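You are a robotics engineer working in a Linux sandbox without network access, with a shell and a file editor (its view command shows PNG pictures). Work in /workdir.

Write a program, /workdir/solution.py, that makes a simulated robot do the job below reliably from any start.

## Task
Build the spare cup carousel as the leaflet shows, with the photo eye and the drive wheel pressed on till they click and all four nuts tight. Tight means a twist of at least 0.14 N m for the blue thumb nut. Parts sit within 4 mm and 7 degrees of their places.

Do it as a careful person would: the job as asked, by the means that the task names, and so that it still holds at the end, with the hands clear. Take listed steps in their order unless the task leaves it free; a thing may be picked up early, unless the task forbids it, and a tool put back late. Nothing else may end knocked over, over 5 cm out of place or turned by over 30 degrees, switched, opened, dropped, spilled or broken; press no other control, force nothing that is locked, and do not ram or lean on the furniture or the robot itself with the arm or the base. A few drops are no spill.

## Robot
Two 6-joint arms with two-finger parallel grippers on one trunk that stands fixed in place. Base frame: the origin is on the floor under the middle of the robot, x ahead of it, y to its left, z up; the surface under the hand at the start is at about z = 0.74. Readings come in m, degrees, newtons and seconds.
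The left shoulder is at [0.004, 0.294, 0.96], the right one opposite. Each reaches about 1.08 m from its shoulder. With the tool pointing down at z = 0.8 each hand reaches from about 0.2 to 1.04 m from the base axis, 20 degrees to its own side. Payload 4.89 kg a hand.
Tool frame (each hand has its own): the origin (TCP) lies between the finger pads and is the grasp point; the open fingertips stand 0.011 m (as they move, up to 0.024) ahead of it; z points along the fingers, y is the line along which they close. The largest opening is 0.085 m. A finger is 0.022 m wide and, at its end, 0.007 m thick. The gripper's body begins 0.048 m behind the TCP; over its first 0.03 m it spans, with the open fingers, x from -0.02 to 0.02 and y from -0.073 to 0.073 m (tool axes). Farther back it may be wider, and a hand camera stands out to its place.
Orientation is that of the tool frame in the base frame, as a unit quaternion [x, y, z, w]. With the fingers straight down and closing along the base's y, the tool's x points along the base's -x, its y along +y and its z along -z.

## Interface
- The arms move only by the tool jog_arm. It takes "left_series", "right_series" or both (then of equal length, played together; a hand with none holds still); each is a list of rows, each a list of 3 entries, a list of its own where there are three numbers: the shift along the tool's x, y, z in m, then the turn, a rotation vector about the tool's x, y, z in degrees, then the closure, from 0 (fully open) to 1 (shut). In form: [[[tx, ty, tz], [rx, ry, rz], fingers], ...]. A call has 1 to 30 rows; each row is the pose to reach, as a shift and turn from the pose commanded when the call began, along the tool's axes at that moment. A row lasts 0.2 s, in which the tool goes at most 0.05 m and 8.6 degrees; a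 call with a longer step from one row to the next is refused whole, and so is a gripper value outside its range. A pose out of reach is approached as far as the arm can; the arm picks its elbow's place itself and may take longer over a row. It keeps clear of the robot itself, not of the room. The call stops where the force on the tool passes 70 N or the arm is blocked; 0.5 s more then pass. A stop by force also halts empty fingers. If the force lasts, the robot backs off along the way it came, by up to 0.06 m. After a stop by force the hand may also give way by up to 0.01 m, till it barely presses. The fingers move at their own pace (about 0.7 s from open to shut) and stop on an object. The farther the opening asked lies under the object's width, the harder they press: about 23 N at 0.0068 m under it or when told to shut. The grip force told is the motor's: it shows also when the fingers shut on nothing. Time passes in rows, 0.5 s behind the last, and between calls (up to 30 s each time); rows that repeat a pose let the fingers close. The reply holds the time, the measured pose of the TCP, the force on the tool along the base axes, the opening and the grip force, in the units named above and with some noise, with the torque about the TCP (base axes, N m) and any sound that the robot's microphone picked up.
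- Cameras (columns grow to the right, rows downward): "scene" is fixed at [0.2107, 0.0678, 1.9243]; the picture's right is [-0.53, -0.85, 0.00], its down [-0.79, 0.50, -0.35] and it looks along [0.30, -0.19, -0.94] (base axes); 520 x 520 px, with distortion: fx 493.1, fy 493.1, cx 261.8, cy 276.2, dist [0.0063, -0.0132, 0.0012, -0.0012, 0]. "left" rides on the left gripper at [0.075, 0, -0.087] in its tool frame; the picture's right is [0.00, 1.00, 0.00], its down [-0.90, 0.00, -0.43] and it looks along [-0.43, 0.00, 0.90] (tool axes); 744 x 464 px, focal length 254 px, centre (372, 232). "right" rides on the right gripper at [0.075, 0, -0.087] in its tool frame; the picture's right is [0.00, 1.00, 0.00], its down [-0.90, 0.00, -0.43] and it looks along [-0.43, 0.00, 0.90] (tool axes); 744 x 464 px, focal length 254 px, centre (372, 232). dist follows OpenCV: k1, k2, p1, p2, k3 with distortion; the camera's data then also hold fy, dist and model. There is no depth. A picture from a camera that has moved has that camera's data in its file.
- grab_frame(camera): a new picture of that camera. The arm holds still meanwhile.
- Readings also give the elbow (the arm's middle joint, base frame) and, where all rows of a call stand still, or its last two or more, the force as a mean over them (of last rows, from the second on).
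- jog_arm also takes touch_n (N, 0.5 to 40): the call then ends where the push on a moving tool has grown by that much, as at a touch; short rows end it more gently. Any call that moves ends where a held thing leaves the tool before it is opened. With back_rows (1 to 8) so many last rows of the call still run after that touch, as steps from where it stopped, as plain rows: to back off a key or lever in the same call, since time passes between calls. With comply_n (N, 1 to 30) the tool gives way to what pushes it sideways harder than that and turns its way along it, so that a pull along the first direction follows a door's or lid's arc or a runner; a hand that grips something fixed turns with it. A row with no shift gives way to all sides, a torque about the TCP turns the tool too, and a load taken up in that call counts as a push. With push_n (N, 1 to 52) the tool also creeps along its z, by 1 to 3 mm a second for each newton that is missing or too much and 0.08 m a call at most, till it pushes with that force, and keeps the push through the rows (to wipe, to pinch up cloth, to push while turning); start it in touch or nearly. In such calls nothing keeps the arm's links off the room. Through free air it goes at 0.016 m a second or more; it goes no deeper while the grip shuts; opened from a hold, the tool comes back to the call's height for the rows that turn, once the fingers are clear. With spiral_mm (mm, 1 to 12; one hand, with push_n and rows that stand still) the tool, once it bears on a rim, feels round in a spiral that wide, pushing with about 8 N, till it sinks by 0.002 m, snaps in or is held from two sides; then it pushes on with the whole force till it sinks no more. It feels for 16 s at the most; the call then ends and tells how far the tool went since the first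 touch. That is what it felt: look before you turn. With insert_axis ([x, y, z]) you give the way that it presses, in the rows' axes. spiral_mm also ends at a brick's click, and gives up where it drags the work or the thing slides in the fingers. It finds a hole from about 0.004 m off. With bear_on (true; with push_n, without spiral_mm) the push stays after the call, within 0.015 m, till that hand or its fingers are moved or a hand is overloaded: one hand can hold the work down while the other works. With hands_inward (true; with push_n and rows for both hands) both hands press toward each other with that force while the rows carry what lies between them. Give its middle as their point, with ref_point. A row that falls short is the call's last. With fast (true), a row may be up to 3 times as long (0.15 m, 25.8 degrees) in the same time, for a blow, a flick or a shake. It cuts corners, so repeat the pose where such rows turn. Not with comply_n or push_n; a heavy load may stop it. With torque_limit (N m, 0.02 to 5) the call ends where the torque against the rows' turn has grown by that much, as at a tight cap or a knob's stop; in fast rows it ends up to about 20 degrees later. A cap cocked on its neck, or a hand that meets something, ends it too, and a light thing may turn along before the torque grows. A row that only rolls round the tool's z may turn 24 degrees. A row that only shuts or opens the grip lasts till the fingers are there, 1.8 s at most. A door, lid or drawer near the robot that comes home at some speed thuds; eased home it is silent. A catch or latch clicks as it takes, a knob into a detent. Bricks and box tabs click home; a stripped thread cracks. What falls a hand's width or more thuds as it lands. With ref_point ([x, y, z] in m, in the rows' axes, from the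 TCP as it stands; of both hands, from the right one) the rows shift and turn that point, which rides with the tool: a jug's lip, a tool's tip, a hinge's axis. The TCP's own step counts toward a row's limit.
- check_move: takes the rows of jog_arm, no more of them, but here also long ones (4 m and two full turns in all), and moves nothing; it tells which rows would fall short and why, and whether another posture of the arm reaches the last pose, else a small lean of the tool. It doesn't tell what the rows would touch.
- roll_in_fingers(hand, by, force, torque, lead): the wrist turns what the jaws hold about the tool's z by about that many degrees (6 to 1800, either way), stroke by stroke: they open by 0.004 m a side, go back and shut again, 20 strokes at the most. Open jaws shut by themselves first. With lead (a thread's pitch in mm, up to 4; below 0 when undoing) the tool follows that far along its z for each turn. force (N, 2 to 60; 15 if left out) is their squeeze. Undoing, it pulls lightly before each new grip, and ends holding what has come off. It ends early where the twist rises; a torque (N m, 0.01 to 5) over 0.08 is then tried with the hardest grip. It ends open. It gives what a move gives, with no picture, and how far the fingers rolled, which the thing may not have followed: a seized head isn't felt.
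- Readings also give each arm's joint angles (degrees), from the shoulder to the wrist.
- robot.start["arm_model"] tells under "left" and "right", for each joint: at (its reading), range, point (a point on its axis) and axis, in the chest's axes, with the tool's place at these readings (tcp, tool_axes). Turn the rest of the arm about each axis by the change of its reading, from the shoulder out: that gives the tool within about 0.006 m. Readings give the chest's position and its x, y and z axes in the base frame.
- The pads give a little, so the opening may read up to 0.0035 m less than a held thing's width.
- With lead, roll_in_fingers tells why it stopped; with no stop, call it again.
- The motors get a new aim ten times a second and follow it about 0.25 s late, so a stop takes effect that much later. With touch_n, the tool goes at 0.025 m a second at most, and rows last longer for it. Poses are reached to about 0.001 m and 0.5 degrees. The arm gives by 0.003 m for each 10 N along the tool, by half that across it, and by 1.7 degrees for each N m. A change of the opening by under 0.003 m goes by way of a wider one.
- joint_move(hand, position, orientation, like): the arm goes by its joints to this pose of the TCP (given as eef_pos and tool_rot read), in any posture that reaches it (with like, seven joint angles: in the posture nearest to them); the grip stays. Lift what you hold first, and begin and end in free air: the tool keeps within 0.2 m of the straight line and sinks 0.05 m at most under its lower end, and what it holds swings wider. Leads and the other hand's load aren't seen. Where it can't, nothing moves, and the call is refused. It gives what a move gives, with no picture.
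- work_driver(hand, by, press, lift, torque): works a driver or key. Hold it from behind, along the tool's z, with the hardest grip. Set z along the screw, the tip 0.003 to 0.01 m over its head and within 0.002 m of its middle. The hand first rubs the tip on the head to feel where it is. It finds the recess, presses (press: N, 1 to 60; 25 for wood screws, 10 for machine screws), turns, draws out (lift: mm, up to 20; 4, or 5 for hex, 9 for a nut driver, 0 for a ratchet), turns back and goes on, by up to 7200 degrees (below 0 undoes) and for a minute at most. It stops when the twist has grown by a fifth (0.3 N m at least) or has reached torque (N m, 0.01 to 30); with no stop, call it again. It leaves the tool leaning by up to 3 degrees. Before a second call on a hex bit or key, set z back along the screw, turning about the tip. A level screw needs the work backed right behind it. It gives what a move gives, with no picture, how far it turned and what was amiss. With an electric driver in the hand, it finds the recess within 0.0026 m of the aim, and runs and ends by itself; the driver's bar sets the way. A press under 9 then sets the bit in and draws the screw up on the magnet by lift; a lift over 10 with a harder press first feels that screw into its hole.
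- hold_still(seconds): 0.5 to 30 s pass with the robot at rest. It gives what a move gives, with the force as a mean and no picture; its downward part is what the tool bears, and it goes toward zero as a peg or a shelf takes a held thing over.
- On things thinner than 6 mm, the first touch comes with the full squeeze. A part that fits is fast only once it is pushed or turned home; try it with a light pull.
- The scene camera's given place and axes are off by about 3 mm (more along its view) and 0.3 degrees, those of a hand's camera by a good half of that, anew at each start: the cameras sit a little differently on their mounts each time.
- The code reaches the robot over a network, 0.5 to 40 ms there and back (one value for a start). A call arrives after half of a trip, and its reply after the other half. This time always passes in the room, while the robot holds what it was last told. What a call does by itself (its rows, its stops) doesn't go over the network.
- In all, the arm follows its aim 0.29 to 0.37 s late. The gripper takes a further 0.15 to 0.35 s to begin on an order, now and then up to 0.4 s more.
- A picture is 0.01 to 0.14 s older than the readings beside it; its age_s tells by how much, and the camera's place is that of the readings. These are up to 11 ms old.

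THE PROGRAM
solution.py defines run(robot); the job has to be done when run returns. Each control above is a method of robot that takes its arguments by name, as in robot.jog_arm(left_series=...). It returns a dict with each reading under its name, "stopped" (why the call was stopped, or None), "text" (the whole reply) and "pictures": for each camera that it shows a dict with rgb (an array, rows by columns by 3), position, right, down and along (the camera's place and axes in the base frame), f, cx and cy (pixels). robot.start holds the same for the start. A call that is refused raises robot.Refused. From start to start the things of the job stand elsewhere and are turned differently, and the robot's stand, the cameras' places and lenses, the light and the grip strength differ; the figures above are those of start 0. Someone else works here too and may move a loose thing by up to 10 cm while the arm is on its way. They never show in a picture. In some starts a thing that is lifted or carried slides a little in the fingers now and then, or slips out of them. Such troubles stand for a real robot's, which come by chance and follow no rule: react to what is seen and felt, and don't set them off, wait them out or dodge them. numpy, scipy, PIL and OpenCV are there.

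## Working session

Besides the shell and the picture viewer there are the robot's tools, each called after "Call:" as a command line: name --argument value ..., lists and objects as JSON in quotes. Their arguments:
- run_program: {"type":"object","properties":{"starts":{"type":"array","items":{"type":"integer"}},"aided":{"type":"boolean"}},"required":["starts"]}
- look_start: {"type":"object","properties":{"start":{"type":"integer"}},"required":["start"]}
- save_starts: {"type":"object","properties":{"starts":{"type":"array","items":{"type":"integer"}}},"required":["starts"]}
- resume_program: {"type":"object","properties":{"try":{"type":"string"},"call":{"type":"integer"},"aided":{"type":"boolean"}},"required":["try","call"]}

Start 0 reads:
time_s: 0.0
left_eef_pos: [0.558, 0.0529, 1.0977]
left_tool_rot: [0.0, 1.0, 0.0, 0.0]
left_ft_force: [-0.8, -1.3, 0.3]
left_ft_torque: [0.0, 0.02, -0.03]
left_grip_width: 0.0852
left_gripper_force: 0.1
left_joint angles: [23.9, 15.4, 0.0, 78.9, 94.4, 90.0, 23.9]
left_elbow: [0.1624, 0.3683, 1.3727]
right_eef_pos: [0.5557, -0.4445, 1.0475]
right_tool_rot: [0.0, 1.0, 0.0, 0.0]
right_ft_force: [-0.5, 0.0, -0.8]
right_ft_torque: [-0.04, -0.01, -0.01]
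right_grip_width: 0.0851
right_gripper_force: 0.1
right_joint angles: [-18.5, -0.3, 0.0, 104.4, 104.1, 90.0, -18.5]
right_elbow: [0.0571, -0.4094, 1.3836]
chest position: [0.0, -0.0002, 0.9602]
chest axes: [[1.0, 0.0, 0.0], [0.0, 1.0, 0.0], [0.0, 0.0, 1.0]]
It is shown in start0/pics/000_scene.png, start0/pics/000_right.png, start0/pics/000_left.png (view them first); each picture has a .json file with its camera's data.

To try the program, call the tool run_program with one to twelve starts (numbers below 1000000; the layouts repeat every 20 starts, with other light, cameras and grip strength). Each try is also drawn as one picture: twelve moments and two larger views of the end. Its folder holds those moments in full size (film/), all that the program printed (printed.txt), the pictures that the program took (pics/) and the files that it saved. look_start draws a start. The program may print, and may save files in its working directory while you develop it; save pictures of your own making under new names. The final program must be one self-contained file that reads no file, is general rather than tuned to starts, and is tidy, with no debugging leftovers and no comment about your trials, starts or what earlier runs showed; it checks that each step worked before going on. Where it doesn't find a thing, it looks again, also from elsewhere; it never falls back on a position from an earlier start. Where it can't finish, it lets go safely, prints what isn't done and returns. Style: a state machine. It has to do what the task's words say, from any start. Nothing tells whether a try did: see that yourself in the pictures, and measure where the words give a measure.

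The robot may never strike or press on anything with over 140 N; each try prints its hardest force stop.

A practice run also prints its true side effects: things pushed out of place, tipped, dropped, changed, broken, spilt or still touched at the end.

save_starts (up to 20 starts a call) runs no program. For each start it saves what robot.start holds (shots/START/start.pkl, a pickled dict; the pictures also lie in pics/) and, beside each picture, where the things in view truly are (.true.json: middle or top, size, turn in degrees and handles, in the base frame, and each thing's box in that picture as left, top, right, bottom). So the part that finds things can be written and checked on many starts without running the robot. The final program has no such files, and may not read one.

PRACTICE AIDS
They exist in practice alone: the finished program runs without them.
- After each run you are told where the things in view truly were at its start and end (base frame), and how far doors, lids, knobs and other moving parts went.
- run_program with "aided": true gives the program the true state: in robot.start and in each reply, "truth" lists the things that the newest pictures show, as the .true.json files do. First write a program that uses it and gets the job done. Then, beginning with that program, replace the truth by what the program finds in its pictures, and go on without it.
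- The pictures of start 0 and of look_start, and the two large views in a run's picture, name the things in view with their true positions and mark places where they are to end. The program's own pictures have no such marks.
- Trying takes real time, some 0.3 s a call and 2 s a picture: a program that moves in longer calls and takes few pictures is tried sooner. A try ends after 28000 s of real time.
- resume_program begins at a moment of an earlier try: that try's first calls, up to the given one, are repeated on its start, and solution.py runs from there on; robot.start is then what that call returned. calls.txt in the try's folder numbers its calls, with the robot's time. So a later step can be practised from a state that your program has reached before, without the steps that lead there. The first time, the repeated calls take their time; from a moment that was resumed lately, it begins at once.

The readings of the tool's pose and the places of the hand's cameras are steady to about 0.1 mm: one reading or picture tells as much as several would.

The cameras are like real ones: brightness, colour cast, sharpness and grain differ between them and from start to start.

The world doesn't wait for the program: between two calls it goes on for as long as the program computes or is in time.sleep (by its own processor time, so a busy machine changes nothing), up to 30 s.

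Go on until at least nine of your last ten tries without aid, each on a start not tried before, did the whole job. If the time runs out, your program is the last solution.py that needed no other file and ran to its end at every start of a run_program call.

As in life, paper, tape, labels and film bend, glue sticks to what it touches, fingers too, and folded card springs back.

```bash
cd /workdir; ls -laR . | head -50; cat start0/pics/*.json; nproc; free -g; python3 -V
```

```text
.:
total 16
drwxr-xr-x  4 agent agent 4096 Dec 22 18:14 .
drwxr-xr-x 22 root  root  4096 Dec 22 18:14 ..
drwxr-xr-x  2 agent agent 4096 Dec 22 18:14 pics
drwxr-xr-x  3 agent agent 4096 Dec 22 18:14 start0

./pics:
total 8
drwxr-xr-x 2 agent agent 4096 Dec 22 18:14 .
drwxr-xr-x 4 agent agent 4096 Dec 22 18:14 ..

./start0:
total 12
drwxr-xr-x 3 agent agent 4096 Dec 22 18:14 .
drwxr-xr-x 4 agent agent 4096 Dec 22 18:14 ..
drwxr-xr-x 2 agent agent 4096 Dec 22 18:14 pics

./start0/pics:
total 1268
drwxr-xr-x 2 agent agent   4096 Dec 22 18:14 .
drwxr-xr-x 3 agent agent   4096 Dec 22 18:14 ..
-rw-r--r-- 1 agent agent    195 Jan  1  1970 000_left.json
-rw-r--r-- 1 agent agent 445561 Jan  1  1970 000_left.png
-rw-r--r-- 1 agent agent    197 Jan  1  1970 000_right.json
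-rw-r--r-- 1 agent agent 454258 Jan  1  1970 000_right.png
-rw-r--r-- 1 agent agent    278 Jan  1  1970 000_scene.json
-rw-r--r-- 1 agent agent 374287 Jan  1  1970 000_scene.png
{"position": [0.483, 0.0527, 1.185], "right": [-0.0003, 1.0, -0.0004], "down": [0.9034, 0.0005, 0.4289], "along": [0.4289, -0.0002, -0.9034], "f": 254.4, "cx": 372.0, "cy": 232.0, "age_s": 0.041}{"position": [0.4802, -0.4438, 1.1346], "right": [-0.0005, 1.0, -0.0001], "down": [0.9034, 0.0004, 0.4288], "along": [0.4288, 0.0001, -0.9034], "f": 254.4, "cx": 372.0, "cy": 232.0, "age_s": 0.023}{"position": [0.2107, 0.0678, 1.9243], "right": [-0.5318, -0.8469, 0.0], "down": [-0.7938, 0.4984, -0.3485], "along": [0.2952, -0.1853, -0.9373], "f": 493.1, "cx": 261.8, "cy": 276.2, "fy": 493.1, "dist": [0.0063, -0.0132, 0.0012, -0.0012, 0], "model": "radial", "age_s": 0.045}2
               total        used        free      shared  buff/cache   available
Mem:               3           0           3           0           0           3
Swap:              0           0           0
Python 3.13.15
```

View /workdir/start0/pics/000_scene.png

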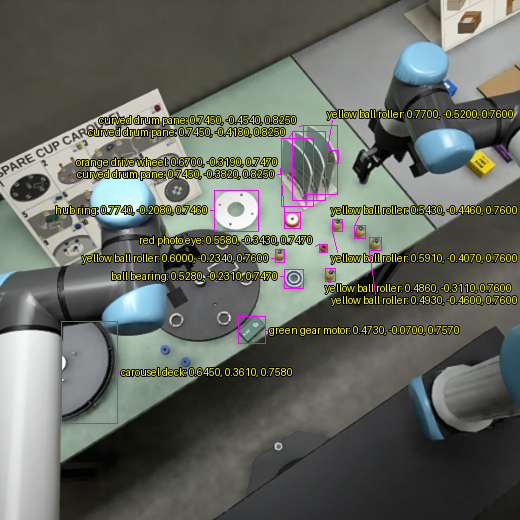

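View /workdir/start0/pics/000_right.png

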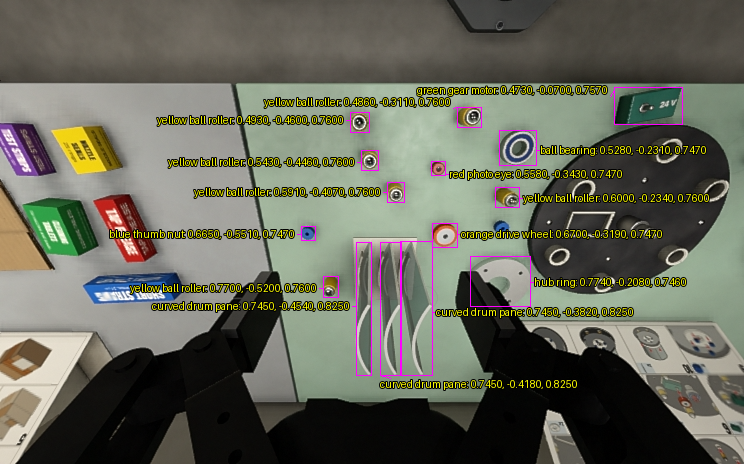

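View /workdir/start0/pics/000_left.png

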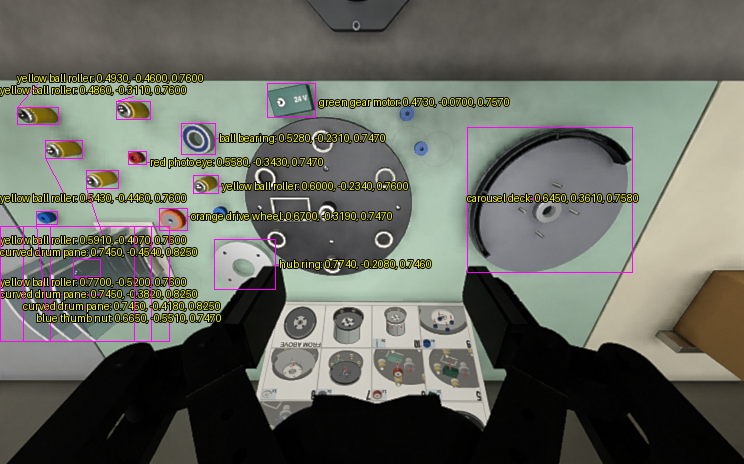

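Call:
save_starts --starts '[0,1,2,3,4,5,6,7,8,9,10,11,12,13,14,15,16,17,18,19]'

```text
shots/0: start.pkl, pics/000_scene.true.json, pics/000_right.true.json, pics/000_left.true.json
shots/1: start.pkl, pics/000_scene.true.json, pics/000_right.true.json, pics/000_left.true.json
shots/2: start.pkl, pics/000_scene.true.json, pics/000_right.true.json, pics/000_left.true.json
shots/3: start.pkl, pics/000_scene.true.json, pics/000_right.true.json, pics/000_left.true.json
shots/4: start.pkl, pics/000_scene.true.json, pics/000_right.true.json, pics/000_left.true.json
shots/5: start.pkl, pics/000_scene.true.json, pics/000_right.true.json, pics/000_left.true.json
shots/6: start.pkl, pics/000_scene.true.json, pics/000_right.true.json, pics/000_left.true.json
shots/7: start.pkl, pics/000_scene.true.json, pics/000_right.true.json, pics/000_left.true.json
shots/8: start.pkl, pics/000_scene.true.json, pics/000_right.true.json, pics/000_left.true.json
shots/9: start.pkl, pics/000_scene.true.json, pics/000_right.true.json, pics/000_left.true.json
shots/10: start.pkl, pics/000_scene.true.json, pics/000_right.true.json, pics/000_left.true.json
shots/11: start.pkl, pics/000_scene.true.json, pics/000_right.true.json, pics/000_left.true.json
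shots/12: start.pkl, pics/000_scene.true.json, pics/000_right.true.json, pics/000_left.true.json
shots/13: start.pkl, pics/000_scene.true.json, pics/000_right.true.json, pics/000_left.true.json
shots/14: start.pkl, pics/000_scene.true.json, pics/000_right.true.json, pics/000_left.true.json
shots/15: start.pkl, pics/000_scene.true.json, pics/000_right.true.json, pics/000_left.true.json
shots/16: start.pkl, pics/000_scene.true.json, pics/000_right.true.json, pics/000_left.true.json
shots/17: start.pkl, pics/000_scene.true.json, pics/000_right.true.json, pics/000_left.true.json
shots/18: start.pkl, pics/000_scene.true.json, pics/000_right.true.json, pics/000_left.true.json
shots/19: start.pkl, pics/000_scene.true.json, pics/000_right.true.json, pics/000_left.true.json
```

```bash
cd /workdir; ls -R shots | head -40; cat shots/0/pics/*left*.true.json; python3 -c "
import pickle
d=pickle.load(open('shots/0/start.pkl','rb'))
for k,v in d.items():
    if k!='pictures': print(k,repr(v))
print({k:{a:b for a,b in v.items() if a!='rgb'} for k,v in d['pictures'].items()})
"; pip list 2>/dev/null
```

```text
shots:
0
1
10
11
12
13
14
15
16
17
18
19
2
3
4
5
6
7
8
9

shots/0:
pics
start.pkl

shots/0/pics:
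000_left.json
000_left.png
000_left.true.json
000_right.json
000_right.png
000_right.true.json
000_scene.json
000_scene.png
000_scene.true.json

shots/1:
pics
start.pkl
{"time_s": 0.0, "things": [{"name": "yellow ball roller", "centre": [0.77, -0.52, 0.76], "size": [0.024, 0.024, 0.04], "yaw": -32.0, "tilt": 0, "foot_top_z": [0.74, 0.78], "box": [73, 259, 100, 276]}, {"name": "yellow ball roller", "centre": [0.543, -0.446, 0.76], "size": [0.024, 0.024, 0.04], "yaw": -40.0, "tilt": 0, "foot_top_z": [0.74, 0.78], "box": [45, 140, 82, 158]}, {"name": "yellow ball roller", "centre": [0.591, -0.407, 0.76], "size": [0.024, 0.024, 0.04], "yaw": -104.0, "tilt": 0, "foot_top_z": [0.74, 0.78], "box": [86, 170, 118, 188]}, {"name": "yellow ball roller", "centre": [0.486, -0.311, 0.76], "size": [0.024, 0.024, 0.04], "yaw": 32.0, "tilt": 0, "foot_top_z": [0.74, 0.78], "box": [116, 101, 150, 119]}, {"name": "yellow ball roller", "centre": [0.493, -0.46, 0.76], "size": [0.024, 0.024, 0.04], "yaw": 49.0, "tilt": 0, "foot_top_z": [0.74, 0.78], "box": [17, 107, 58, 124]}, {"name": "yellow ball roller", "centre": [0.6, -0.234, 0.76], "size": [0.024, 0.024, 0.04], "yaw": -49.0, "tilt": 0, "foot_top_z": [0.74, 0.78], "box": [193, 175, 218, 193]}, {"name": "ball bearing", "centre": [0.528, -0.231, 0.747], "size": [0.047, 0.047, 0.014], "yaw": 123.0, "tilt": 0, "foot_top_z": [0.74, 0.754], "box": [181, 123, 215, 154]}, {"name": "green gear motor", "centre": [0.473, -0.07, 0.757], "size": [0.06, 0.036, 0.034], "yaw": 100.0, "tilt": 0, "foot_top_z": [0.74, 0.774], "box": [267, 83, 315, 117]}, {"name": "carousel deck", "centre": [0.645, 0.361, 0.758], "size": [0.272, 0.272, 0.037], "yaw": 133.0, "tilt": 0, "foot_top_z": [0.74, 0.777], "box": [467, 127, 632, 272]}, {"name": "hub ring", "centre": [0.774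, -0.208, 0.746], "size": [0.118, 0.118, 0.012], "yaw": 85.0, "tilt": 0, "foot_top_z": [0.74, 0.752], "box": [214, 239, 275, 289]}, {"name": "curved drum pane", "centre": [0.745, -0.382, 0.825], "size": [0.124, 0.019, 0.16], "yaw": 0.0, "tilt": 0, "foot_top_z": [0.745, 0.905], "box": [50, 226, 169, 341]}, {"name": "curved drum pane", "centre": [0.745, -0.418, 0.825], "size": [0.124, 0.019, 0.16], "yaw": 0.0, "tilt": 0, "foot_top_z": [0.745, 0.905], "box": [23, 226, 151, 341]}, {"name": "curved drum pane", "centre": [0.745, -0.454, 0.825], "size": [0.124, 0.019, 0.16], "yaw": 0.0, "tilt": 0, "foot_top_z": [0.745, 0.905], "box": [0, 226, 134, 341]}, {"name": "red photo eye", "centre": [0.558, -0.343, 0.747], "size": [0.019, 0.019, 0.014], "yaw": 66.0, "tilt": 0, "foot_top_z": [0.74, 0.753], "box": [128, 151, 146, 164]}, {"name": "orange drive wheel", "centre": [0.67, -0.319, 0.747], "size": [0.039, 0.04, 0.014], "yaw": -106.0, "tilt": 0, "foot_top_z": [0.74, 0.754], "box": [159, 208, 187, 230]}, {"name": "blue thumb nut", "centre": [0.665, -0.551, 0.747], "size": [0.021, 0.022, 0.014], "yaw": 147.0, "tilt": 0, "foot_top_z": [0.74, 0.754], "box": [36, 211, 57, 224]}]}stopped None
text 'time_s: 0.0\nleft_eef_pos: [0.558, 0.0529, 1.0977]\nleft_tool_rot: [0.0, 1.0, 0.0, 0.0]\nleft_ft_force: [-0.8, -1.3, 0.3]\nleft_ft_torque: [0.0, 0.02, -0.03]\nleft_grip_width: 0.0852\nleft_gripper_force: 0.1\nleft_joint angles: [23.9, 15.4, 0.0, 78.9, 94.4, 90.0, 23.9]\nleft_elbow: [0.1624, 0.3683, 1.3727]\nright_eef_pos: [0.5557, -0.4445, 1.0475]\nright_tool_rot: [0.0, 1.0, 0.0, 0.0]\nright_ft_force: [-0.5, 0.0, -0.8]\nright_ft_torque: [-0.04, -0.01, -0.01]\nright_grip_width: 0.0851\nright_gripper_force: 0.1\nright_joint angles: [-18.5, -0.3, 0.0, 104.4, 104.1, 90.0, -18.5]\nright_elbow: [0.0571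, -0.4094, 1.3836]\nchest position: [0.0, -0.0002, 0.9602]\nchest axes: [[1.0, 0.0, 0.0], [0.0, 1.0, 0.0], [0.0, 0.0, 1.0]]'
time_s 0.0
left_eef_pos [0.558, 0.0529, 1.0977]
left_tool_rot [0.0, 1.0, 0.0, 0.0]
left_ft_force [-0.8, -1.3, 0.3]
left_ft_torque [0.0, 0.02, -0.03]
left_grip_width 0.0852
left_gripper_force 0.1
left_joint angles [23.9, 15.4, 0.0, 78.9, 94.4, 90.0, 23.9]
left_elbow [0.1624, 0.3683, 1.3727]
right_eef_pos [0.5557, -0.4445, 1.0475]
right_tool_rot [0.0, 1.0, 0.0, 0.0]
right_ft_force [-0.5, 0.0, -0.8]
right_ft_torque [-0.04, -0.01, -0.01]
right_grip_width 0.0851
right_gripper_force 0.1
right_joint angles [-18.5, -0.3, 0.0, 104.4, 104.1, 90.0, -18.5]
right_elbow [0.0571, -0.4094, 1.3836]
chest position [0.0, -0.0002, 0.9602]
chest axes [[1.0, 0.0, 0.0], [0.0, 1.0, 0.0], [0.0, 0.0, 1.0]]
arm_model {'left': {'at': [23.9, 15.45, 0.0, 78.95, 94.4, 89.99, 23.9], 'range': [[-170.0, 170.0], [-95.0, 112.0], [0.0, 0.0], [2.0, 164.0], [-66.0, 273.0], [-170.0, 170.0], [-175.0, 175.0]], 'point': [[0.06, 0.42, 0.0], [0.0041, 0.2938, 0.0], [0.0041, 0.2938, 0.0], [0.1607, 0.3677, 0.4096], [0.518, 0.2094, 0.3796], [0.4666, 0.0933, 0.3796], [0.558, 0.0528, 0.2796]], 'axis': [[0.0, 0.0, -1.0], [0.4051, 0.9143, 0.0], [0.0, 0.0, 0.0], [0.4051, 0.9143, 0.0], [-0.4051, -0.9143, 0.0], [0.9143, -0.4051, 0.0], [0.0, 0.0001, 1.0]], 'slides': [False, False, False, False, False, False, False], 'tcp': [0.558, 0.0528, 0.1376], 'tool_axes': [[-1.0, 0.0, 0.0], [0.0, 1.0, -0.0001], [0.0, -0.0001, -1.0]]}, 'right': {'at': [-18.49, -0.28, 0.0, 104.38, 104.1, 90.0, -18.49], 'range': [[-170.0, 170.0], [-95.0, 112.0], [0.0, 0.0], [2.0, 164.0], [-66.0, 273.0], [-170.0, 170.0], [-175.0, 175.0]], 'point': [[0.06, -0.42, 0.0], [0.1038, -0.2891, 0.0], [0.1038, -0.2891, 0.0], [0.0603, -0.4127, 0.425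], [0.4209, -0.5333, 0.3295], [0.4611, -0.4128, 0.3295], [0.556, -0.4446, 0.2295]], 'axis': [[0.0, 0.0, 1.0], [0.3171, 0.9484, 0.0], [0.0, 0.0, 0.0], [0.3171, 0.9484, 0.0], [-0.3171, -0.9484, 0.0], [-0.9484, 0.3171, 0.0], [0.0, 0.0, -1.0]], 'slides': [False, False, False, False, False, False, False], 'tcp': [0.556, -0.4445, 0.0874], 'tool_axes': [[-1.0, 0.0, 0.0], [0.0, 1.0, 0.0], [0.0, 0.0, -1.0]]}}
{'scene': {'position': array([0.2107, 0.0678, 1.9243]), 'right': array([-0.5318, -0.8469,  0.    ]), 'down': array([-0.7938,  0.4984, -0.3485]), 'along': array([ 0.2952, -0.1853, -0.9373]), 'f': 493.1, 'cx': 261.8, 'cy': 276.2, 'fy': 493.1, 'dist': array([ 0.0063, -0.0132,  0.0012, -0.0012,  0.    ]), 'model': 'radial', 'age_s': 0.045}, 'right': {'position': array([ 0.4802, -0.4438,  1.1346]), 'right': array([-5.e-04,  1.e+00, -1.e-04]), 'down': array([9.034e-01, 4.000e-04, 4.288e-01]), 'along': array([ 4.288e-01,  1.000e-04, -9.034e-01]), 'f': 254.4, 'cx': 372.0, 'cy': 232.0, 'age_s': 0.023}, 'left': {'position': array([0.483 , 0.0527, 1.185 ]), 'right': array([-3.e-04,  1.e+00, -4.e-04]), 'down': array([9.034e-01, 5.000e-04, 4.289e-01]), 'along': array([ 4.289e-01, -2.000e-04, -9.034e-01]), 'f': 254.4, 'cx': 372.0, 'cy': 232.0, 'age_s': 0.041}}
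```

```bash
cd /workdir; python3 -c "
import numpy, scipy, cv2, PIL; print(numpy.__version__, scipy.__version__, cv2.__version__, PIL.__version__)
import importlib
for m in ['matplotlib','torch','sklearn','skimage','numba','mujoco']:
    try: importlib.import_module(m); print(m,'ok')
    except Exception as e: print(m,'no')
"; which gcc g++ cc
mkdir -p tools view
cat > tools/mont.py <<'E'
import sys, cv2, numpy as np
def mont(files, cols, out, scale=1.0, crop=None):
    ims=[]
    for f in files:
        im=cv2.imread(f) if isinstance(f,str) else f
        if crop: im=im[crop[1]:crop[3],crop[0]:crop[2]]
        im=cv2.resize(im,None,fx=scale,fy=scale,interpolation=cv2.INTER_CUBIC if scale>1 else cv2.INTER_AREA)
        ims.append(im)
    h=max(i.shape[0] for i in ims); w=max(i.shape[1] for i in ims)
    rows=(len(ims)+cols-1)//cols
    M=np.zeros((rows*h,cols*w,3),np.uint8)
    for k,i in enumerate(ims):
        M[(k//cols)*h:(k//cols)*h+i.shape[0],(k%cols)*w:(k%cols)*w+i.shape[1]]=i
    cv2.imwrite(out,M)
if __name__=='__main__':
    mont(sys.argv[4:],int(sys.argv[2]),sys.argv[1],float(sys.argv[3]))
E
python3 tools/mont.py view/a.png 4 0.9 shots/{0,1,2,3,4,5,6,7,8,9,10,11}/pics/000_scene.png
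python3 - <<'E'
import json,pickle
for s in range(20):
    d=pickle.load(open(f'shots/{s}/start.pkl','rb'))
    T={}
    for c in ['scene','left','right']:
        for t in json.load(open(f'shots/{s}/pics/000_{c}.true.json'))['things']:
            T[(t['name'],tuple(t['centre']))]=t
    print(s,d['left_eef_pos'],d['right_eef_pos'],d['chest position'],d['pictures']['scene']['position'], d['pictures']['left']['f'], d['pictures']['left']['rgb'].shape)
    o={}
    for (n,c),t in T.items(): o.setdefault(n.split()[-1],[]).append((c[0],c[1],t['yaw']) if n.split()[-1] in('deck','pane','motor') else c[:2])
    print('   ',{k:o[k] for k in sorted(o)}, set(t['foot_top_z'][0] for t in T.values()))
E
```

```text
2.3.5 1.16.1 4.12.0 12.3.0
matplotlib no
torch no
sklearn no
skimage no
numba no
mujoco ok
0 [0.558, 0.0529, 1.0977] [0.5557, -0.4445, 1.0475] [0.0, -0.0002, 0.9602] [0.2107 0.0678 1.9243] 254.4 (464, 744, 3)
    {'bearing': [(0.528, -0.231)], 'deck': [(0.645, 0.361, 133.0)], 'eye': [(0.558, -0.343)], 'motor': [(0.473, -0.07, 100.0)], 'nut': [(0.665, -0.551)], 'pane': [(0.745, -0.382, 0.0), (0.745, -0.418, 0.0), (0.745, -0.454, 0.0)], 'ring': [(0.774, -0.208)], 'roller': [(0.77, -0.52), (0.543, -0.446), (0.591, -0.407), (0.486, -0.311), (0.493, -0.46), (0.6, -0.234)], 'wheel': [(0.67, -0.319)]} {0.74, 0.745}
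1 [0.5517, 0.099, 1.1032] [0.5833, -0.2951, 1.0563] [-0.0, -0.0, 0.9599] [0.0627 0.9725 1.1283] 254.4 (464, 744, 3)
    {'bearing': [(0.531, -0.124)], 'deck': [(0.644, 0.474, 72.0)], 'eye': [(0.77, 0.019)], 'motor': [(0.475, -0.38, -75.0)], 'nut': [(0.554, -0.186)], 'pane': [(0.695, -0.282, 0.0), (0.695, -0.318, 0.0), (0.695, -0.354, 0.0)], 'ring': [(0.679, -0.162)], 'roller': [(0.579, -0.263), (0.429, -0.486), (0.694, -0.476), (0.498, -0.445), (0.874, -0.364), (0.437, -0.174)], 'wheel': [(0.434, -0.034)]} {0.74, 0.745}
2 [0.609, 0.2047, 1.0059] [0.6681, -0.4449, 1.0729] [0.0001, 0.0001, 0.96] [ 0.3005 -0.1961  2.227 ] 254.4 (464, 744, 3)
    {'bearing': [(0.578, -0.172)], 'deck': [(0.721, 0.505, -88.0)], 'eye': [(0.512, 0.294)], 'motor': [(0.629, -0.064, -177.0)], 'nut': [(0.79, -0.377)], 'pane': [(0.795, -0.232, 0.0), (0.795, -0.268, 0.0), (0.795, -0.304, 0.0)], 'ring': [(0.802, -0.128)], 'roller': [(0.607, -0.247), (0.653, -0.241), (0.643, -0.396), (0.533, -0.1), (0.562, -0.284), (0.64, -0.115)], 'wheel': [(0.656, -0.182)]} {0.74, 0.745}
3 [0.5582, 0.0514, 1.0656] [0.6505, -0.4324, 1.0057] [-0.0001, 0.0, 0.96] [0.3833 0.8726 1.5083] 254.4 (464, 744, 3)
    {'bearing': [(0.43, -0.069)], 'deck': [(0.61, 0.397, -65.0)], 'eye': [(0.474, -0.175)], 'motor': [(0.749, -0.092, 165.0)], 'nut': [(0.448, -0.28)], 'pane': [(0.695, -0.332, 0.0), (0.695, -0.368, 0.0), (0.695, -0.404, 0.0)], 'ring': [(0.686, -0.218)], 'roller': [(0.565, -0.466), (0.46, -0.491), (0.583, -0.34), (0.471, -0.232), (0.548, -0.166), (0.565, -0.296)], 'wheel': [(0.462, -0.4)]} {0.74, 0.745}
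4 [0.6471, 0.1503, 1.0217] [0.6061, -0.3305, 1.0613] [0.0002, -0.0001, 0.96] [0.1753 0.2541 2.2877] 254.4 (464, 744, 3)
    {'bearing': [(0.577, -0.338)], 'deck': [(0.532, 0.449, -47.0)], 'eye': [(0.448, -0.335)], 'motor': [(0.812, -0.247, -155.0)], 'nut': [(0.518, -0.13)], 'pane': [(0.695, -0.282, 0.0), (0.695, -0.318, 0.0), (0.695, -0.354, 0.0)], 'ring': [(0.729, -0.127)], 'roller': [(0.447, -0.042), (0.552, -0.198), (0.461, -0.257), (0.739, -0.431), (0.655, -0.441), (0.503, -0.184)], 'wheel': [(0.588, -0.123)]} {0.74, 0.745}
5 [0.5579, 0.205, 1.0994] [0.5565, -0.2277, 1.0788] [0.0, 0.0001, 0.96] [0.3067 0.3457 1.9689] 254.4 (464, 744, 3)
    {'bearing': [(0.492, 0.044)], 'deck': [(0.656, 0.522, 106.0)], 'eye': [(0.463, 0.165)], 'motor': [(0.582, -0.122, -118.0)], 'nut': [(0.885, -0.374)], 'pane': [(0.745, -0.232, 0.0), (0.745, -0.268, 0.0), (0.745, -0.304, 0.0)], 'ring': [(0.702, -0.135)], 'roller': [(0.573, -0.261), (0.577, -0.211), (0.605, -0.33), (0.556, -0.037), (0.509, -0.301), (0.524, -0.389)], 'wheel': [(0.624, -0.384)]} {0.74, 0.745}
6 [0.5605, -0.0051, 1.0764] [0.4688, -0.5239, 1.0961] [0.0001, -0.0001, 0.9601] [ 0.2684 -0.284   1.8788] 254.4 (464, 744, 3)
    {'bearing': [(0.463, -0.257)], 'deck': [(0.547, 0.324, 80.0)], 'eye': [(0.456, 0.121)], 'motor': [(0.614, -0.232, -92.0)], 'nut': [(0.44, -0.401)], 'pane': [(0.695, -0.382, 0.0), (0.695, -0.418, 0.0), (0.695, -0.454, 0.0)], 'ring': [(0.709, -0.286)], 'roller': [(0.474, -0.195), (0.552, -0.186), (0.691, -0.523), (0.479, -0.482), (0.568, -0.494), (0.623, -0.546)], 'wheel': [(0.801, -0.054)]} {0.74, 0.745}
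7 [0.5589, 0.0401, 1.0704] [0.4979, -0.4127, 1.0244] [-0.0, 0.0001, 0.9601] [0.1318 0.1917 2.2181] 254.4 (464, 744, 3)
    {'bearing': [(0.532, -0.356)], 'deck': [(0.621, 0.351, -80.0)], 'eye': [(0.427, -0.065)], 'motor': [(0.514, -0.272, -83.0)], 'nut': [(0.531, -0.202)], 'pane': [(0.695, -0.382, 0.0), (0.695, -0.418, 0.0), (0.695, -0.454, 0.0)], 'ring': [(0.697, -0.256)], 'roller': [(0.438, -0.123), (0.591, -0.468), (0.442, -0.258), (0.445, -0.392), (0.8, -0.418), (0.489, -0.535)], 'wheel': [(0.474, -0.187)]} {0.74, 0.745}
8 [0.5605, 0.007, 1.0177] [0.4105, -0.4579, 1.0128] [0.0001, 0.0001, 0.9601] [0.0598 0.768  1.4977] 254.4 (464, 744, 3)
    {'bearing': [(0.507, -0.196)], 'deck': [(0.663, 0.365, -80.0)], 'eye': [(0.451, -0.215)], 'motor': [(0.573, -0.303, 177.0)], 'nut': [(0.51, -0.3)], 'pane': [(0.695, -0.382, 0.0), (0.695, -0.418, 0.0), (0.695, -0.454, 0.0)], 'ring': [(0.702, -0.257)], 'roller': [(0.422, -0.334), (0.501, -0.389), (0.615, -0.508), (0.443, -0.436), (0.557, -0.567), (0.553, -0.43)], 'wheel': [(0.702, -0.575)]} {0.74, 0.745}
9 [0.5573, 0.0597, 1.0958] [0.4679, -0.4107, 1.0412] [-0.0001, 0.0001, 0.9599] [0.1217 0.9899 1.647 ] 254.4 (464, 744, 3)
    {'bearing': [(0.424, -0.197)], 'deck': [(0.611, 0.297, 83.0)], 'eye': [(0.43, -0.119)], 'motor': [(0.507, -0.159, -11.0)], 'nut': [(0.579, -0.513)], 'pane': [(0.695, -0.332, 0.0), (0.695, -0.368, 0.0), (0.695, -0.404, 0.0)], 'ring': [(0.69, -0.185)], 'roller': [(0.478, -0.423), (0.582, -0.316), (0.578, -0.441), (0.451, -0.274), (0.578, -0.224), (0.493, -0.492)], 'wheel': [(0.474, -0.34)]} {0.74, 0.745}
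10 [0.5594, 0.0381, 1.0625] [0.5721, -0.4986, 1.1013] [0.0, 0.0001, 0.9601] [0.4273 0.0703 1.9717] 254.4 (464, 744, 3)
    {'bearing': [(0.582, -0.232)], 'deck': [(0.707, 0.431, 105.0)], 'eye': [(0.573, -0.117)], 'motor': [(0.674, -0.222, 175.0)], 'nut': [(0.704, -0.442)], 'pane': [(0.795, -0.332, 0.0), (0.795, -0.368, 0.0), (0.795, -0.404, 0.0)], 'ring': [(0.83, -0.185)], 'roller': [(0.645, -0.459), (0.749, -0.292), (0.95, -0.465), (0.941, -0.343), (0.645, -0.359), (0.584, -0.482)], 'wheel': [(0.549, -0.41)]} {0.74, 0.745}
11 [0.5881, 0.2395, 1.0892] [0.5034, -0.2467, 1.0696] [-0.0002, 0.0002, 0.96] [0.066  0.2173 2.2965] 254.4 (464, 744, 3)
    {'bearing': [(0.521, -0.054)], 'deck': [(0.554, 0.574, 128.0)], 'eye': [(0.396, 0.071)], 'motor': [(0.493, -0.145, 3.0)], 'nut': [(0.483, -0.312)], 'pane': [(0.645, -0.182, 0.0), (0.645, -0.218, 0.0), (0.645, -0.254, 0.0)], 'ring': [(0.667, -0.049)], 'roller': [(0.415, -0.054), (0.497, -0.224), (0.421, 0.028), (0.42, -0.261), (0.404, -0.142), (0.676, -0.352)], 'wheel': [(0.588, -0.329)]} {0.74, 0.745}
12 [0.5574, 0.0578, 1.074] [0.6131, -0.486, 1.1114] [0.0, -0.0, 0.96] [ 0.2524 -0.2196  2.2488] 254.4 (464, 744, 3)
    {'bearing': [(0.537, -0.217)], 'deck': [(0.783, 0.418, 96.0)], 'eye': [(0.584, -0.128)], 'motor': [(0.653, -0.188, -69.0)], 'nut': [(0.553, -0.384)], 'pane': [(0.795, -0.332, 0.0), (0.795, -0.368, 0.0), (0.795, -0.404, 0.0)], 'ring': [(0.814, -0.226)], 'roller': [(0.591, -0.287), (0.575, -0.471), (0.812, -0.536), (0.599, -0.332), (0.662, -0.473), (0.657, -0.267)], 'wheel': [(0.886, -0.008)]} {0.74, 0.745}
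13 [0.5565, 0.0655, 1.0211] [0.6025, -0.4164, 1.0103] [0.0001, 0.0002, 0.9602] [0.1924 0.3207 2.1996] 254.4 (464, 744, 3)
    {'bearing': [(0.43, -0.088)], 'deck': [(0.595, 0.361, -85.0)], 'eye': [(0.49, -0.205)], 'motor': [(0.558, -0.208, 25.0)], 'nut': [(0.866, -0.242)], 'pane': [(0.695, -0.332, 0.0), (0.695, -0.368, 0.0), (0.695, -0.404, 0.0)], 'ring': [(0.705, -0.21)], 'roller': [(0.471, -0.378), (0.507, -0.146), (0.552, -0.53), (0.48, -0.476), (0.841, -0.404), (0.513, -0.279)], 'wheel': [(0.573, -0.314)]} {0.74, 0.745}
14 [0.5512, 0.1009, 1.0456] [0.6228, -0.4486, 1.0667] [0.0, -0.0, 0.96] [ 0.3539 -0.1032  1.9276] 254.4 (464, 744, 3)
    {'bearing': [(0.555, -0.115)], 'deck': [(0.693, 0.399, 77.0)], 'eye': [(0.553, -0.352)], 'motor': [(0.683, -0.377, 85.0)], 'nut': [(0.723, -0.473)], 'pane': [(0.795, -0.332, 0.0), (0.795, -0.368, 0.0), (0.795, -0.404, 0.0)], 'ring': [(0.794, -0.203)], 'roller': [(0.672, -0.492), (0.601, -0.361), (0.531, -0.444), (0.608, -0.314), (0.604, -0.463), (0.913, -0.345)], 'wheel': [(0.587, -0.251)]} {0.74, 0.745}
15 [0.559, 0.04, 1.0802] [0.5398, -0.4259, 1.0806] [0.0001, -0.0, 0.9599] [ 0.2778 -0.0876  1.9693] 254.4 (464, 744, 3)
    {'bearing': [(0.391, -0.248)], 'deck': [(0.525, 0.402, 135.0)], 'eye': [(0.416, -0.336)], 'motor': [(0.41, -0.148, -94.0)], 'nut': [(0.738, -0.194)], 'pane': [(0.645, -0.332, 0.0), (0.645, -0.368, 0.0), (0.645, -0.404, 0.0)], 'ring': [(0.627, -0.177)], 'roller': [(0.598, -0.475), (0.512, -0.523), (0.395, -0.065), (0.558, -0.526), (0.787, -0.464), (0.428, -0.387)], 'wheel': [(0.487, -0.213)]} {0.74, 0.745}
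16 [0.5553, 0.0751, 1.0766] [0.5696, -0.5157, 1.0973] [0.0002, 0.0, 0.9601] [0.3262 0.7499 1.5029] 254.4 (464, 744, 3)
    {'bearing': [(0.799, -0.107)], 'deck': [(0.699, 0.317, 91.0)], 'eye': [(0.536, -0.215)], 'motor': [(0.606, -0.217, 21.0)], 'nut': [(0.51, -0.296)], 'pane': [(0.745, -0.382, 0.0), (0.745, -0.418, 0.0), (0.745, -0.454, 0.0)], 'ring': [(0.74, -0.271)], 'roller': [(0.567, -0.314), (0.646, -0.574), (0.517, -0.43), (0.491, -0.229), (0.529, -0.524), (0.498, -0.165)], 'wheel': [(0.913, -0.274)]} {0.74, 0.745}
17 [0.5551, -0.0771, 1.059] [0.5126, -0.5629, 1.0555] [-0.0001, 0.0002, 0.9601] [ 0.1566 -0.9798  1.2553] 254.4 (464, 744, 3)
    {'bearing': [(0.697, -0.132)], 'deck': [(0.598, 0.307, -99.0)], 'eye': [(0.489, -0.353)], 'motor': [(0.409, -0.223, -91.0)], 'nut': [(0.728, -0.519)], 'pane': [(0.645, -0.382, 0.0), (0.645, -0.418, 0.0), (0.645, -0.454, 0.0)], 'ring': [(0.561, -0.266)], 'roller': [(0.429, -0.326), (0.589, -0.556), (0.427, -0.461), (0.363, -0.132), (0.43, -0.536), (0.521, -0.424)], 'wheel': [(0.421, -0.146)]} {0.74, 0.745}
18 [0.5362, 0.1634, 1.0386] [0.5605, -0.2195, 1.073] [0.0001, 0.0001, 0.9599] [ 0.2917 -0.7482  1.1706] 254.4 (464, 744, 3)
    {'bearing': [(0.664, -0.04)], 'deck': [(0.742, 0.557, 95.0)], 'eye': [(0.566, 0.016)], 'motor': [(0.654, -0.211, 30.0)], 'nut': [(0.514, -0.105)], 'pane': [(0.795, -0.182, 0.0), (0.795, -0.218, 0.0), (0.795, -0.254, 0.0)], 'ring': [(0.803, -0.044)], 'roller': [(0.6, -0.328), (0.611, 0.035), (0.6, -0.041), (0.587, -0.145), (0.669, -0.353), (0.585, -0.204)], 'wheel': [(0.912, -0.225)]} {0.74, 0.745}
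19 [0.5274, 0.19, 1.1057] [0.6532, -0.2493, 1.03] [-0.0001, -0.0001, 0.96] [0.3877 0.1322 1.9544] 254.4 (464, 744, 3)
    {'bearing': [(0.713, -0.025)], 'deck': [(0.737, 0.552, 108.0)], 'eye': [(0.652, -0.294)], 'motor': [(0.674, -0.216, 98.0)], 'nut': [(0.599, 0.103)], 'pane': [(0.845, -0.182, 0.0), (0.845, -0.218, 0.0), (0.845, -0.254, 0.0)], 'ring': [(0.866, -0.055)], 'roller': [(0.637, -0.032), (0.725, -0.16), (0.587, -0.212), (0.725, -0.314), (1.0, -0.171), (0.615, -0.149)], 'wheel': [(0.867, -0.368)]} {0.74, 0.745}which: no gcc in (/usr/local/sbin:/usr/local/bin:/usr/sbin:/usr/bin:/sbin:/bin)
which: no g++ in (/usr/local/sbin:/usr/local/bin:/usr/sbin:/usr/bin:/sbin:/bin)
which: no cc in (/usr/local/sbin:/usr/local/bin:/usr/sbin:/usr/bin:/sbin:/bin)
```

View /workdir/view/a.png

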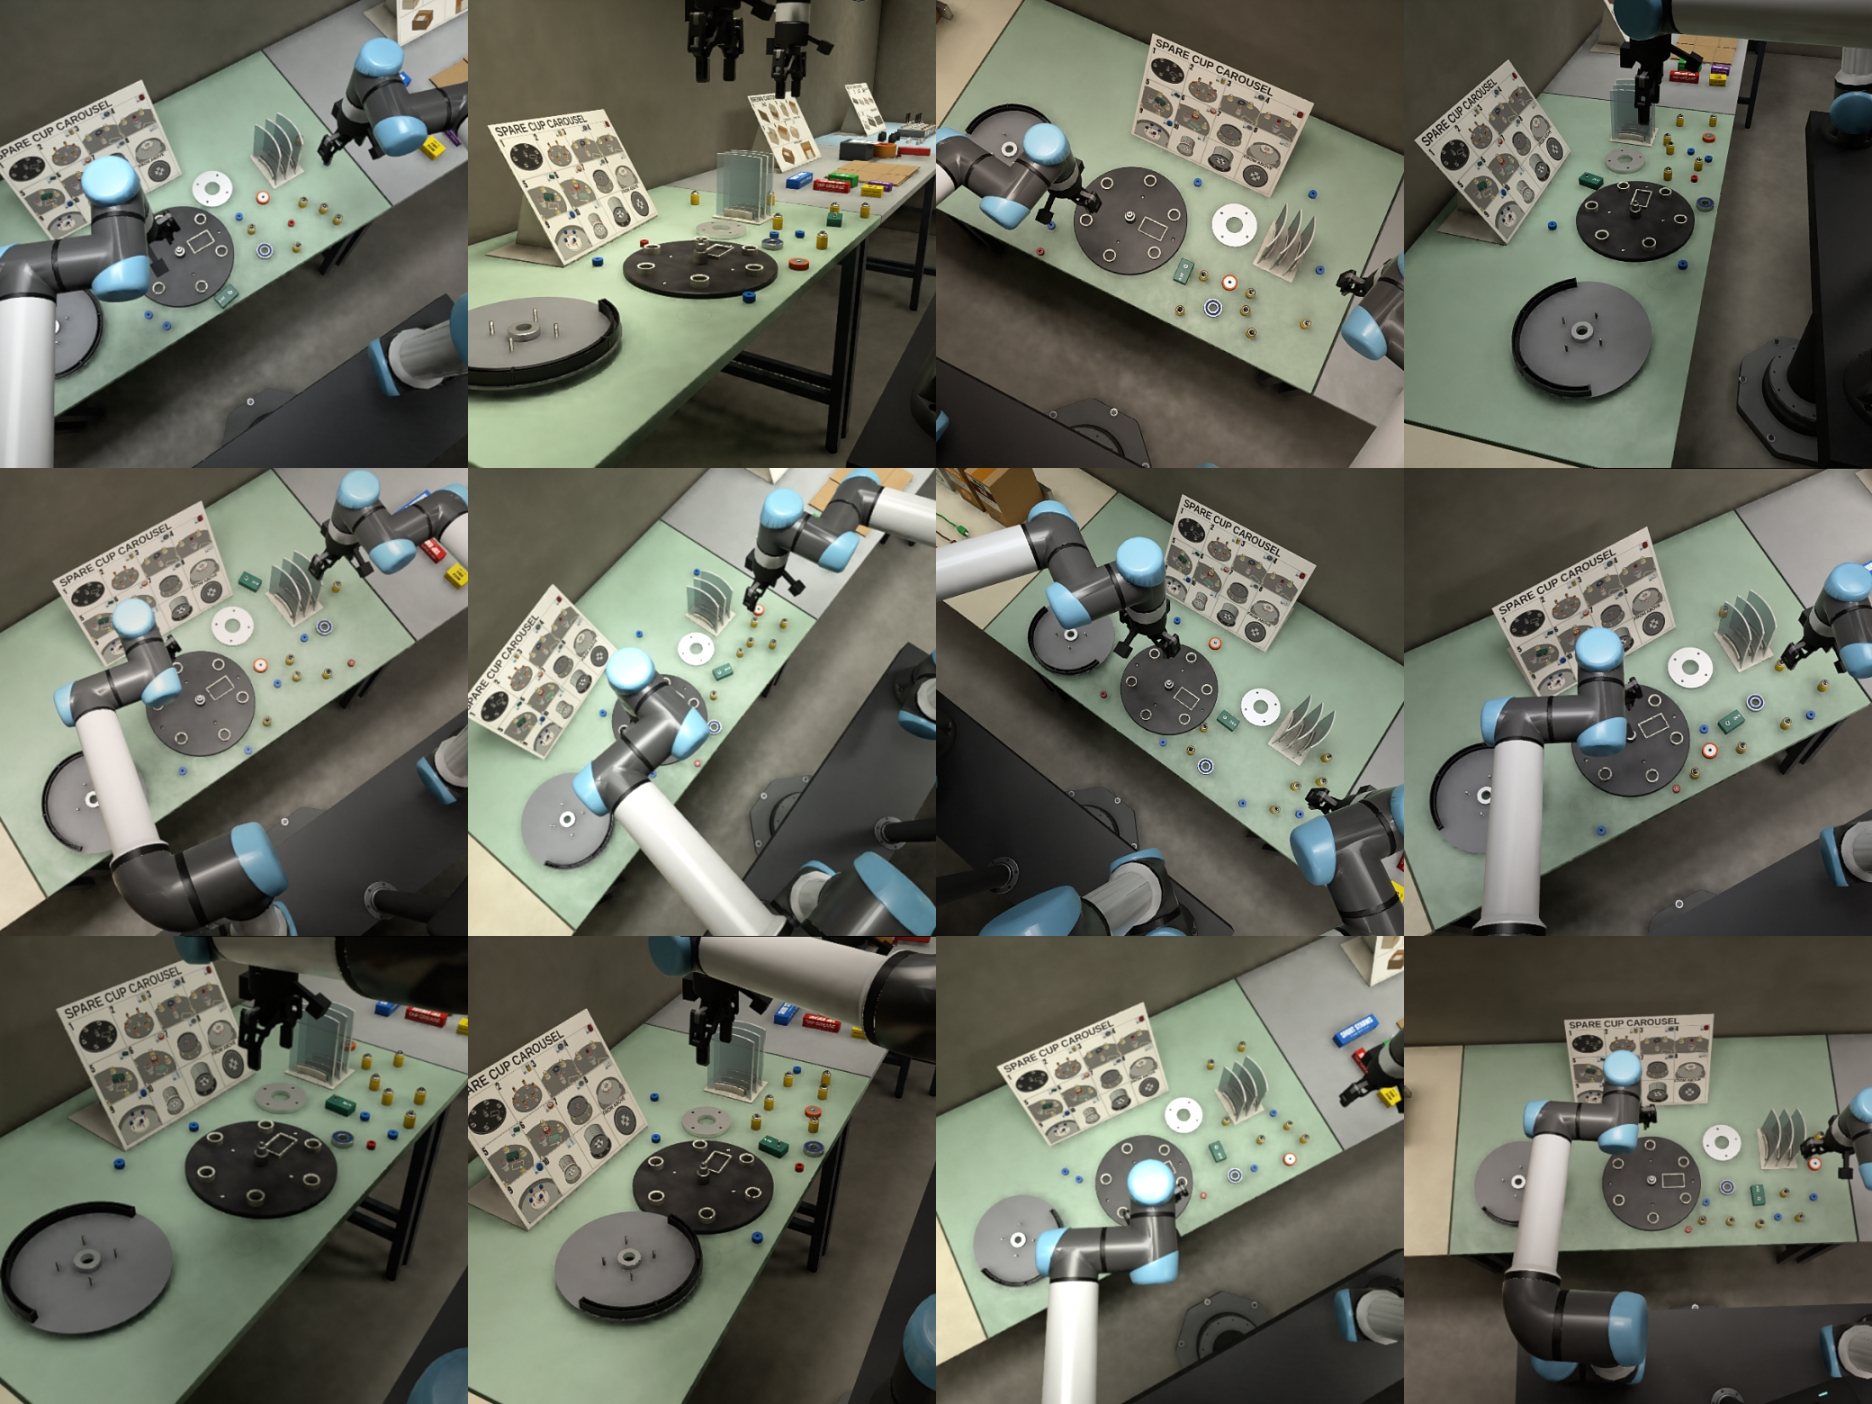

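```bash
cd /workdir; cat > tools/lib0.py <<'E'
import numpy as np, cv2, pickle
from scipy.spatial.transform import Rotation as Rot
DOWN=np.array([[-1.,0,0],[0,1,0],[0,0,-1]])
def Rz(a): return Rot.from_euler('z',a,degrees=True).as_matrix()
def Ry(a): return Rot.from_euler('y',a,degrees=True).as_matrix()
def Rx(a): return Rot.from_euler('x',a,degrees=True).as_matrix()
CAM=np.array([0.075,0,-0.087])
class Bot:
    def __init__(s,robot):
        s.r=robot; s.last=robot.start; s.grip={h:float(np.clip(1-robot.start[h+'_grip_width']/0.085,0,1)) for h in('left','right')}; s.n=0
    def pose(s,h):
        return np.array(s.last[h+'_eef_pos']),Rot.from_quat(s.last[h+'_tool_rot']).as_matrix()
    def call(s,name,**k):
        s.last=getattr(s.r,name)(**k); return s.last
    def move(s,h,p=None,R=None,g=None,step=0.04,hold=0,rstep=8,**k):
        while True:
            p0,R0=s.pose(h)
            p1=p0 if p is None else np.array(p,float); R1=R0 if R is None else R
            if g is not None: s.grip[h]=g
            d=R0.T@(p1-p0); rv=Rot.from_matrix(R0.T@R1).as_rotvec(degrees=True)
            n=max(1,int(np.ceil(max(np.linalg.norm(d)/step,np.linalg.norm(rv)/rstep))))
            rows=[[list(d*i/n),list(rv*i/n),s.grip[h]] for i in range(1,n+1)]
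            rows+=[rows[-1]]*hold
            r=s.call('jog_arm',**{h+'_series':rows[:30]},**k)
            if r['stopped']: print('STOP',r['stopped'])
            if n<=30 or r['stopped']: return r
    def pic(s,cam,name=None):
        r=s.r.grab_frame(camera=cam); p=r['pictures'][cam]
        if name:
            cv2.imwrite(name+'.png',p['rgb'][:,:,::-1]); pickle.dump(p,open(name+'.pkl','wb'))
        return p
E
cat tools/lib0.py > solution.py; cat >> solution.py <<'E'
def run(robot):
    b=Bot(robot)
    print([m for m in dir(robot) if not m.startswith('_')])
    R=Ry(-30)@DOWN
    r=b.move('left',np.array([0.66,0.056,1.06])-R@CAM,R)
    print(r['text']); print(r.keys(), r['pictures'].keys())
    b.pic('left','leaf0')
    print(robot.start.get('truth'))
E
```

```text
(no output)
```

Call:
run_program --starts '[0]' --aided true

```text
start 0: the program ran to its end; ended at 2 s after 2 calls; force stops 0; side effects: none; picture: runs/002_start0/film.png
truly, at the start (base frame, m): yellow ball roller middle [0.77, -0.52, 0.76], turned -32.0 degrees; yellow ball roller middle [0.543, -0.446, 0.76], turned -40.0 degrees; yellow ball roller middle [0.591, -0.407, 0.76], turned -104.0 degrees; yellow ball roller middle [0.486, -0.311, 0.76], turned 32.0 degrees; yellow ball roller middle [0.493, -0.46, 0.76], turned 49.0 degrees; yellow ball roller middle [0.6, -0.234, 0.76], turned -49.0 degrees; ball bearing middle [0.528, -0.231, 0.747], turned 123.0 degrees; green gear motor middle [0.473, -0.07, 0.757], turned 100.0 degrees; carousel deck middle [0.645, 0.361, 0.758], turned 133.0 degrees; hub ring middle [0.774, -0.208, 0.746], turned 85.0 degrees; curved drum pane middle [0.745, -0.382, 0.825], turned 0.0 degrees; curved drum pane middle [0.745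, -0.418, 0.825], turned 0.0 degrees; curved drum pane middle [0.745, -0.454, 0.825], turned 0.0 degrees; red photo eye middle [0.558, -0.343, 0.747], turned 66.0 degrees; orange drive wheel middle [0.67, -0.319, 0.747], turned -106.0 degrees; blue thumb nut middle [0.665, -0.551, 0.747], turned 147.0 degrees
truly, at the end (base frame, m): yellow ball roller middle [0.77, -0.52, 0.76], turned -32.0 degrees; yellow ball roller middle [0.543, -0.446, 0.76], turned -40.0 degrees; yellow ball roller middle [0.591, -0.407, 0.76], turned -104.0 degrees; yellow ball roller middle [0.486, -0.311, 0.76], turned 32.0 degrees; yellow ball roller middle [0.493, -0.46, 0.76], turned 49.0 degrees; yellow ball roller middle [0.6, -0.234, 0.76], turned -49.0 degrees; ball bearing middle [0.528, -0.231, 0.747], turned 123.0 degrees; green gear motor middle [0.473, -0.07, 0.757], turned 100.0 degrees; carousel deck middle [0.645, 0.361, 0.758], turned 133.0 degrees; hub ring middle [0.774, -0.208, 0.746], turned 85.0 degrees; curved drum pane middle [0.745, -0.382, 0.825], turned 0.0 degrees; curved drum pane middle [0.745, -0.418, 0.825], turned 0.0 degrees; curved drum pane middle [0.745, -0.454, 0.825], turned 0.0 degrees; red photo eye middle [0.558, -0.343, 0.747], turned 66.0 degrees; orange drive wheel middle [0.67, -0.319, 0.747], turned -106.0 degrees; blue thumb nut middle [0.665, -0.551, 0.747], turned 147.0 degrees
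, 'right_joint angles', 'right_elbow', "left joints allow a turn about the tool's z of", 'chest position', 'chest axes', 'truth', 'pictures']) dict_keys([])
[{'name': 'yellow ball roller', 'centre': [0.77, -0.52, 0.76], 'size': [0.024, 0.024, 0.04], 'yaw': -32.0, 'tilt': 0, 'foot_top_z': [0.74, 0.78]}, {'name': 'yellow ball roller', 'centre': [0.543, -0.446, 0.76], 'size': [0.024, 0.024, 0.04], 'yaw': -40.0, 'tilt': 0, 'foot_top_z': [0.74, 0.78]}, {'name': 'yellow ball roller', 'centre': [0.591, -0.407, 0.76], 'size': [0.024, 0.024, 0.04], 'yaw': -104.0, 'tilt': 0, 'foot_top_z': [0.74, 0.78]}, {'name': 'yellow ball roller', 'centre': [0.486, -0.311, 0.76], 'size': [0.024, 0.024, 0.04], 'yaw': 32.0, 'tilt': 0, 'foot_top_z': [0.74, 0.78]}, {'name': 'yellow ball roller', 'centre': [0.493, -0.46, 0.76], 'size': [0.024, 0.024, 0.04], 'yaw': 49.0, 'tilt': 0, 'foot_top_z': [0.74, 0.78]}, {'name': 'yellow ball roller', 'centre': [0.6, -0.234, 0.76], 'size': [0.024, 0.024, 0.04], 'yaw': -49.0, 'tilt': 0, 'foot_top_z': [0.74, 0.78]}, {'name': 'ball bearing', 'centre': [0.528, -0.231, 0.747], 'size': [0.047, 0.047, 0.014], 'yaw': 123.0, 'tilt': 0, 'foot_top_z': [0.74, 0.754]}, {'name': 'green gear motor', 'centre': [0.473, -0.07, 0.757], 'size': [0.06, 0.036, 0.034], 'yaw': 100.0, 'tilt': 0, 'foot_top_z': [0.74, 0.774]}, {'name': 'carousel deck', 'centre': [0.645, 0.361, 0.758], 'size': [0.272, 0.272, 0.037], 'yaw': 133.0, 'tilt': 0, 'foot_top_z': [0.74, 0.777]}, {'name': 'hub ring', 'centre': [0.774, -0.208, 0.746], 'size': [0.118, 0.118, 0.012], 'yaw': 85.0, 'tilt': 0, 'foot_top_z': [0.74, 0.752]}, {'name': 'curved drum pane', 'centre': [0.745, -0.382, 0.825], 'size': [0.124, 0.019, 0.16], 'yaw': 0.0, 'tilt': 0, 'foot_top_z': [0.745, 0.905]}, {'name': 'curved drum pane', 'centre':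 [0.745, -0.418, 0.825], 'size': [0.124, 0.019, 0.16], 'yaw': 0.0, 'tilt': 0, 'foot_top_z': [0.745, 0.905]}, {'name': 'curved drum pane', 'centre': [0.745, -0.454, 0.825], 'size': [0.124, 0.019, 0.16], 'yaw': 0.0, 'tilt': 0, 'foot_top_z': [0.745, 0.905]}, {'name': 'red photo eye', 'centre': [0.558, -0.343, 0.747], 'size': [0.019, 0.019, 0.014], 'yaw': 66.0, 'tilt': 0, 'foot_top_z': [0.74, 0.753]}, {'name': 'orange drive wheel', 'centre': [0.67, -0.319, 0.747], 'size': [0.039, 0.04, 0.014], 'yaw': -106.0, 'tilt': 0, 'foot_top_z': [0.74, 0.754]}, {'name': 'blue thumb nut', 'centre': [0.665, -0.551, 0.747], 'size': [0.021, 0.022, 0.014], 'yaw': 147.0, 'tilt': 0, 'foot_top_z': [0.74, 0.754]}]
```

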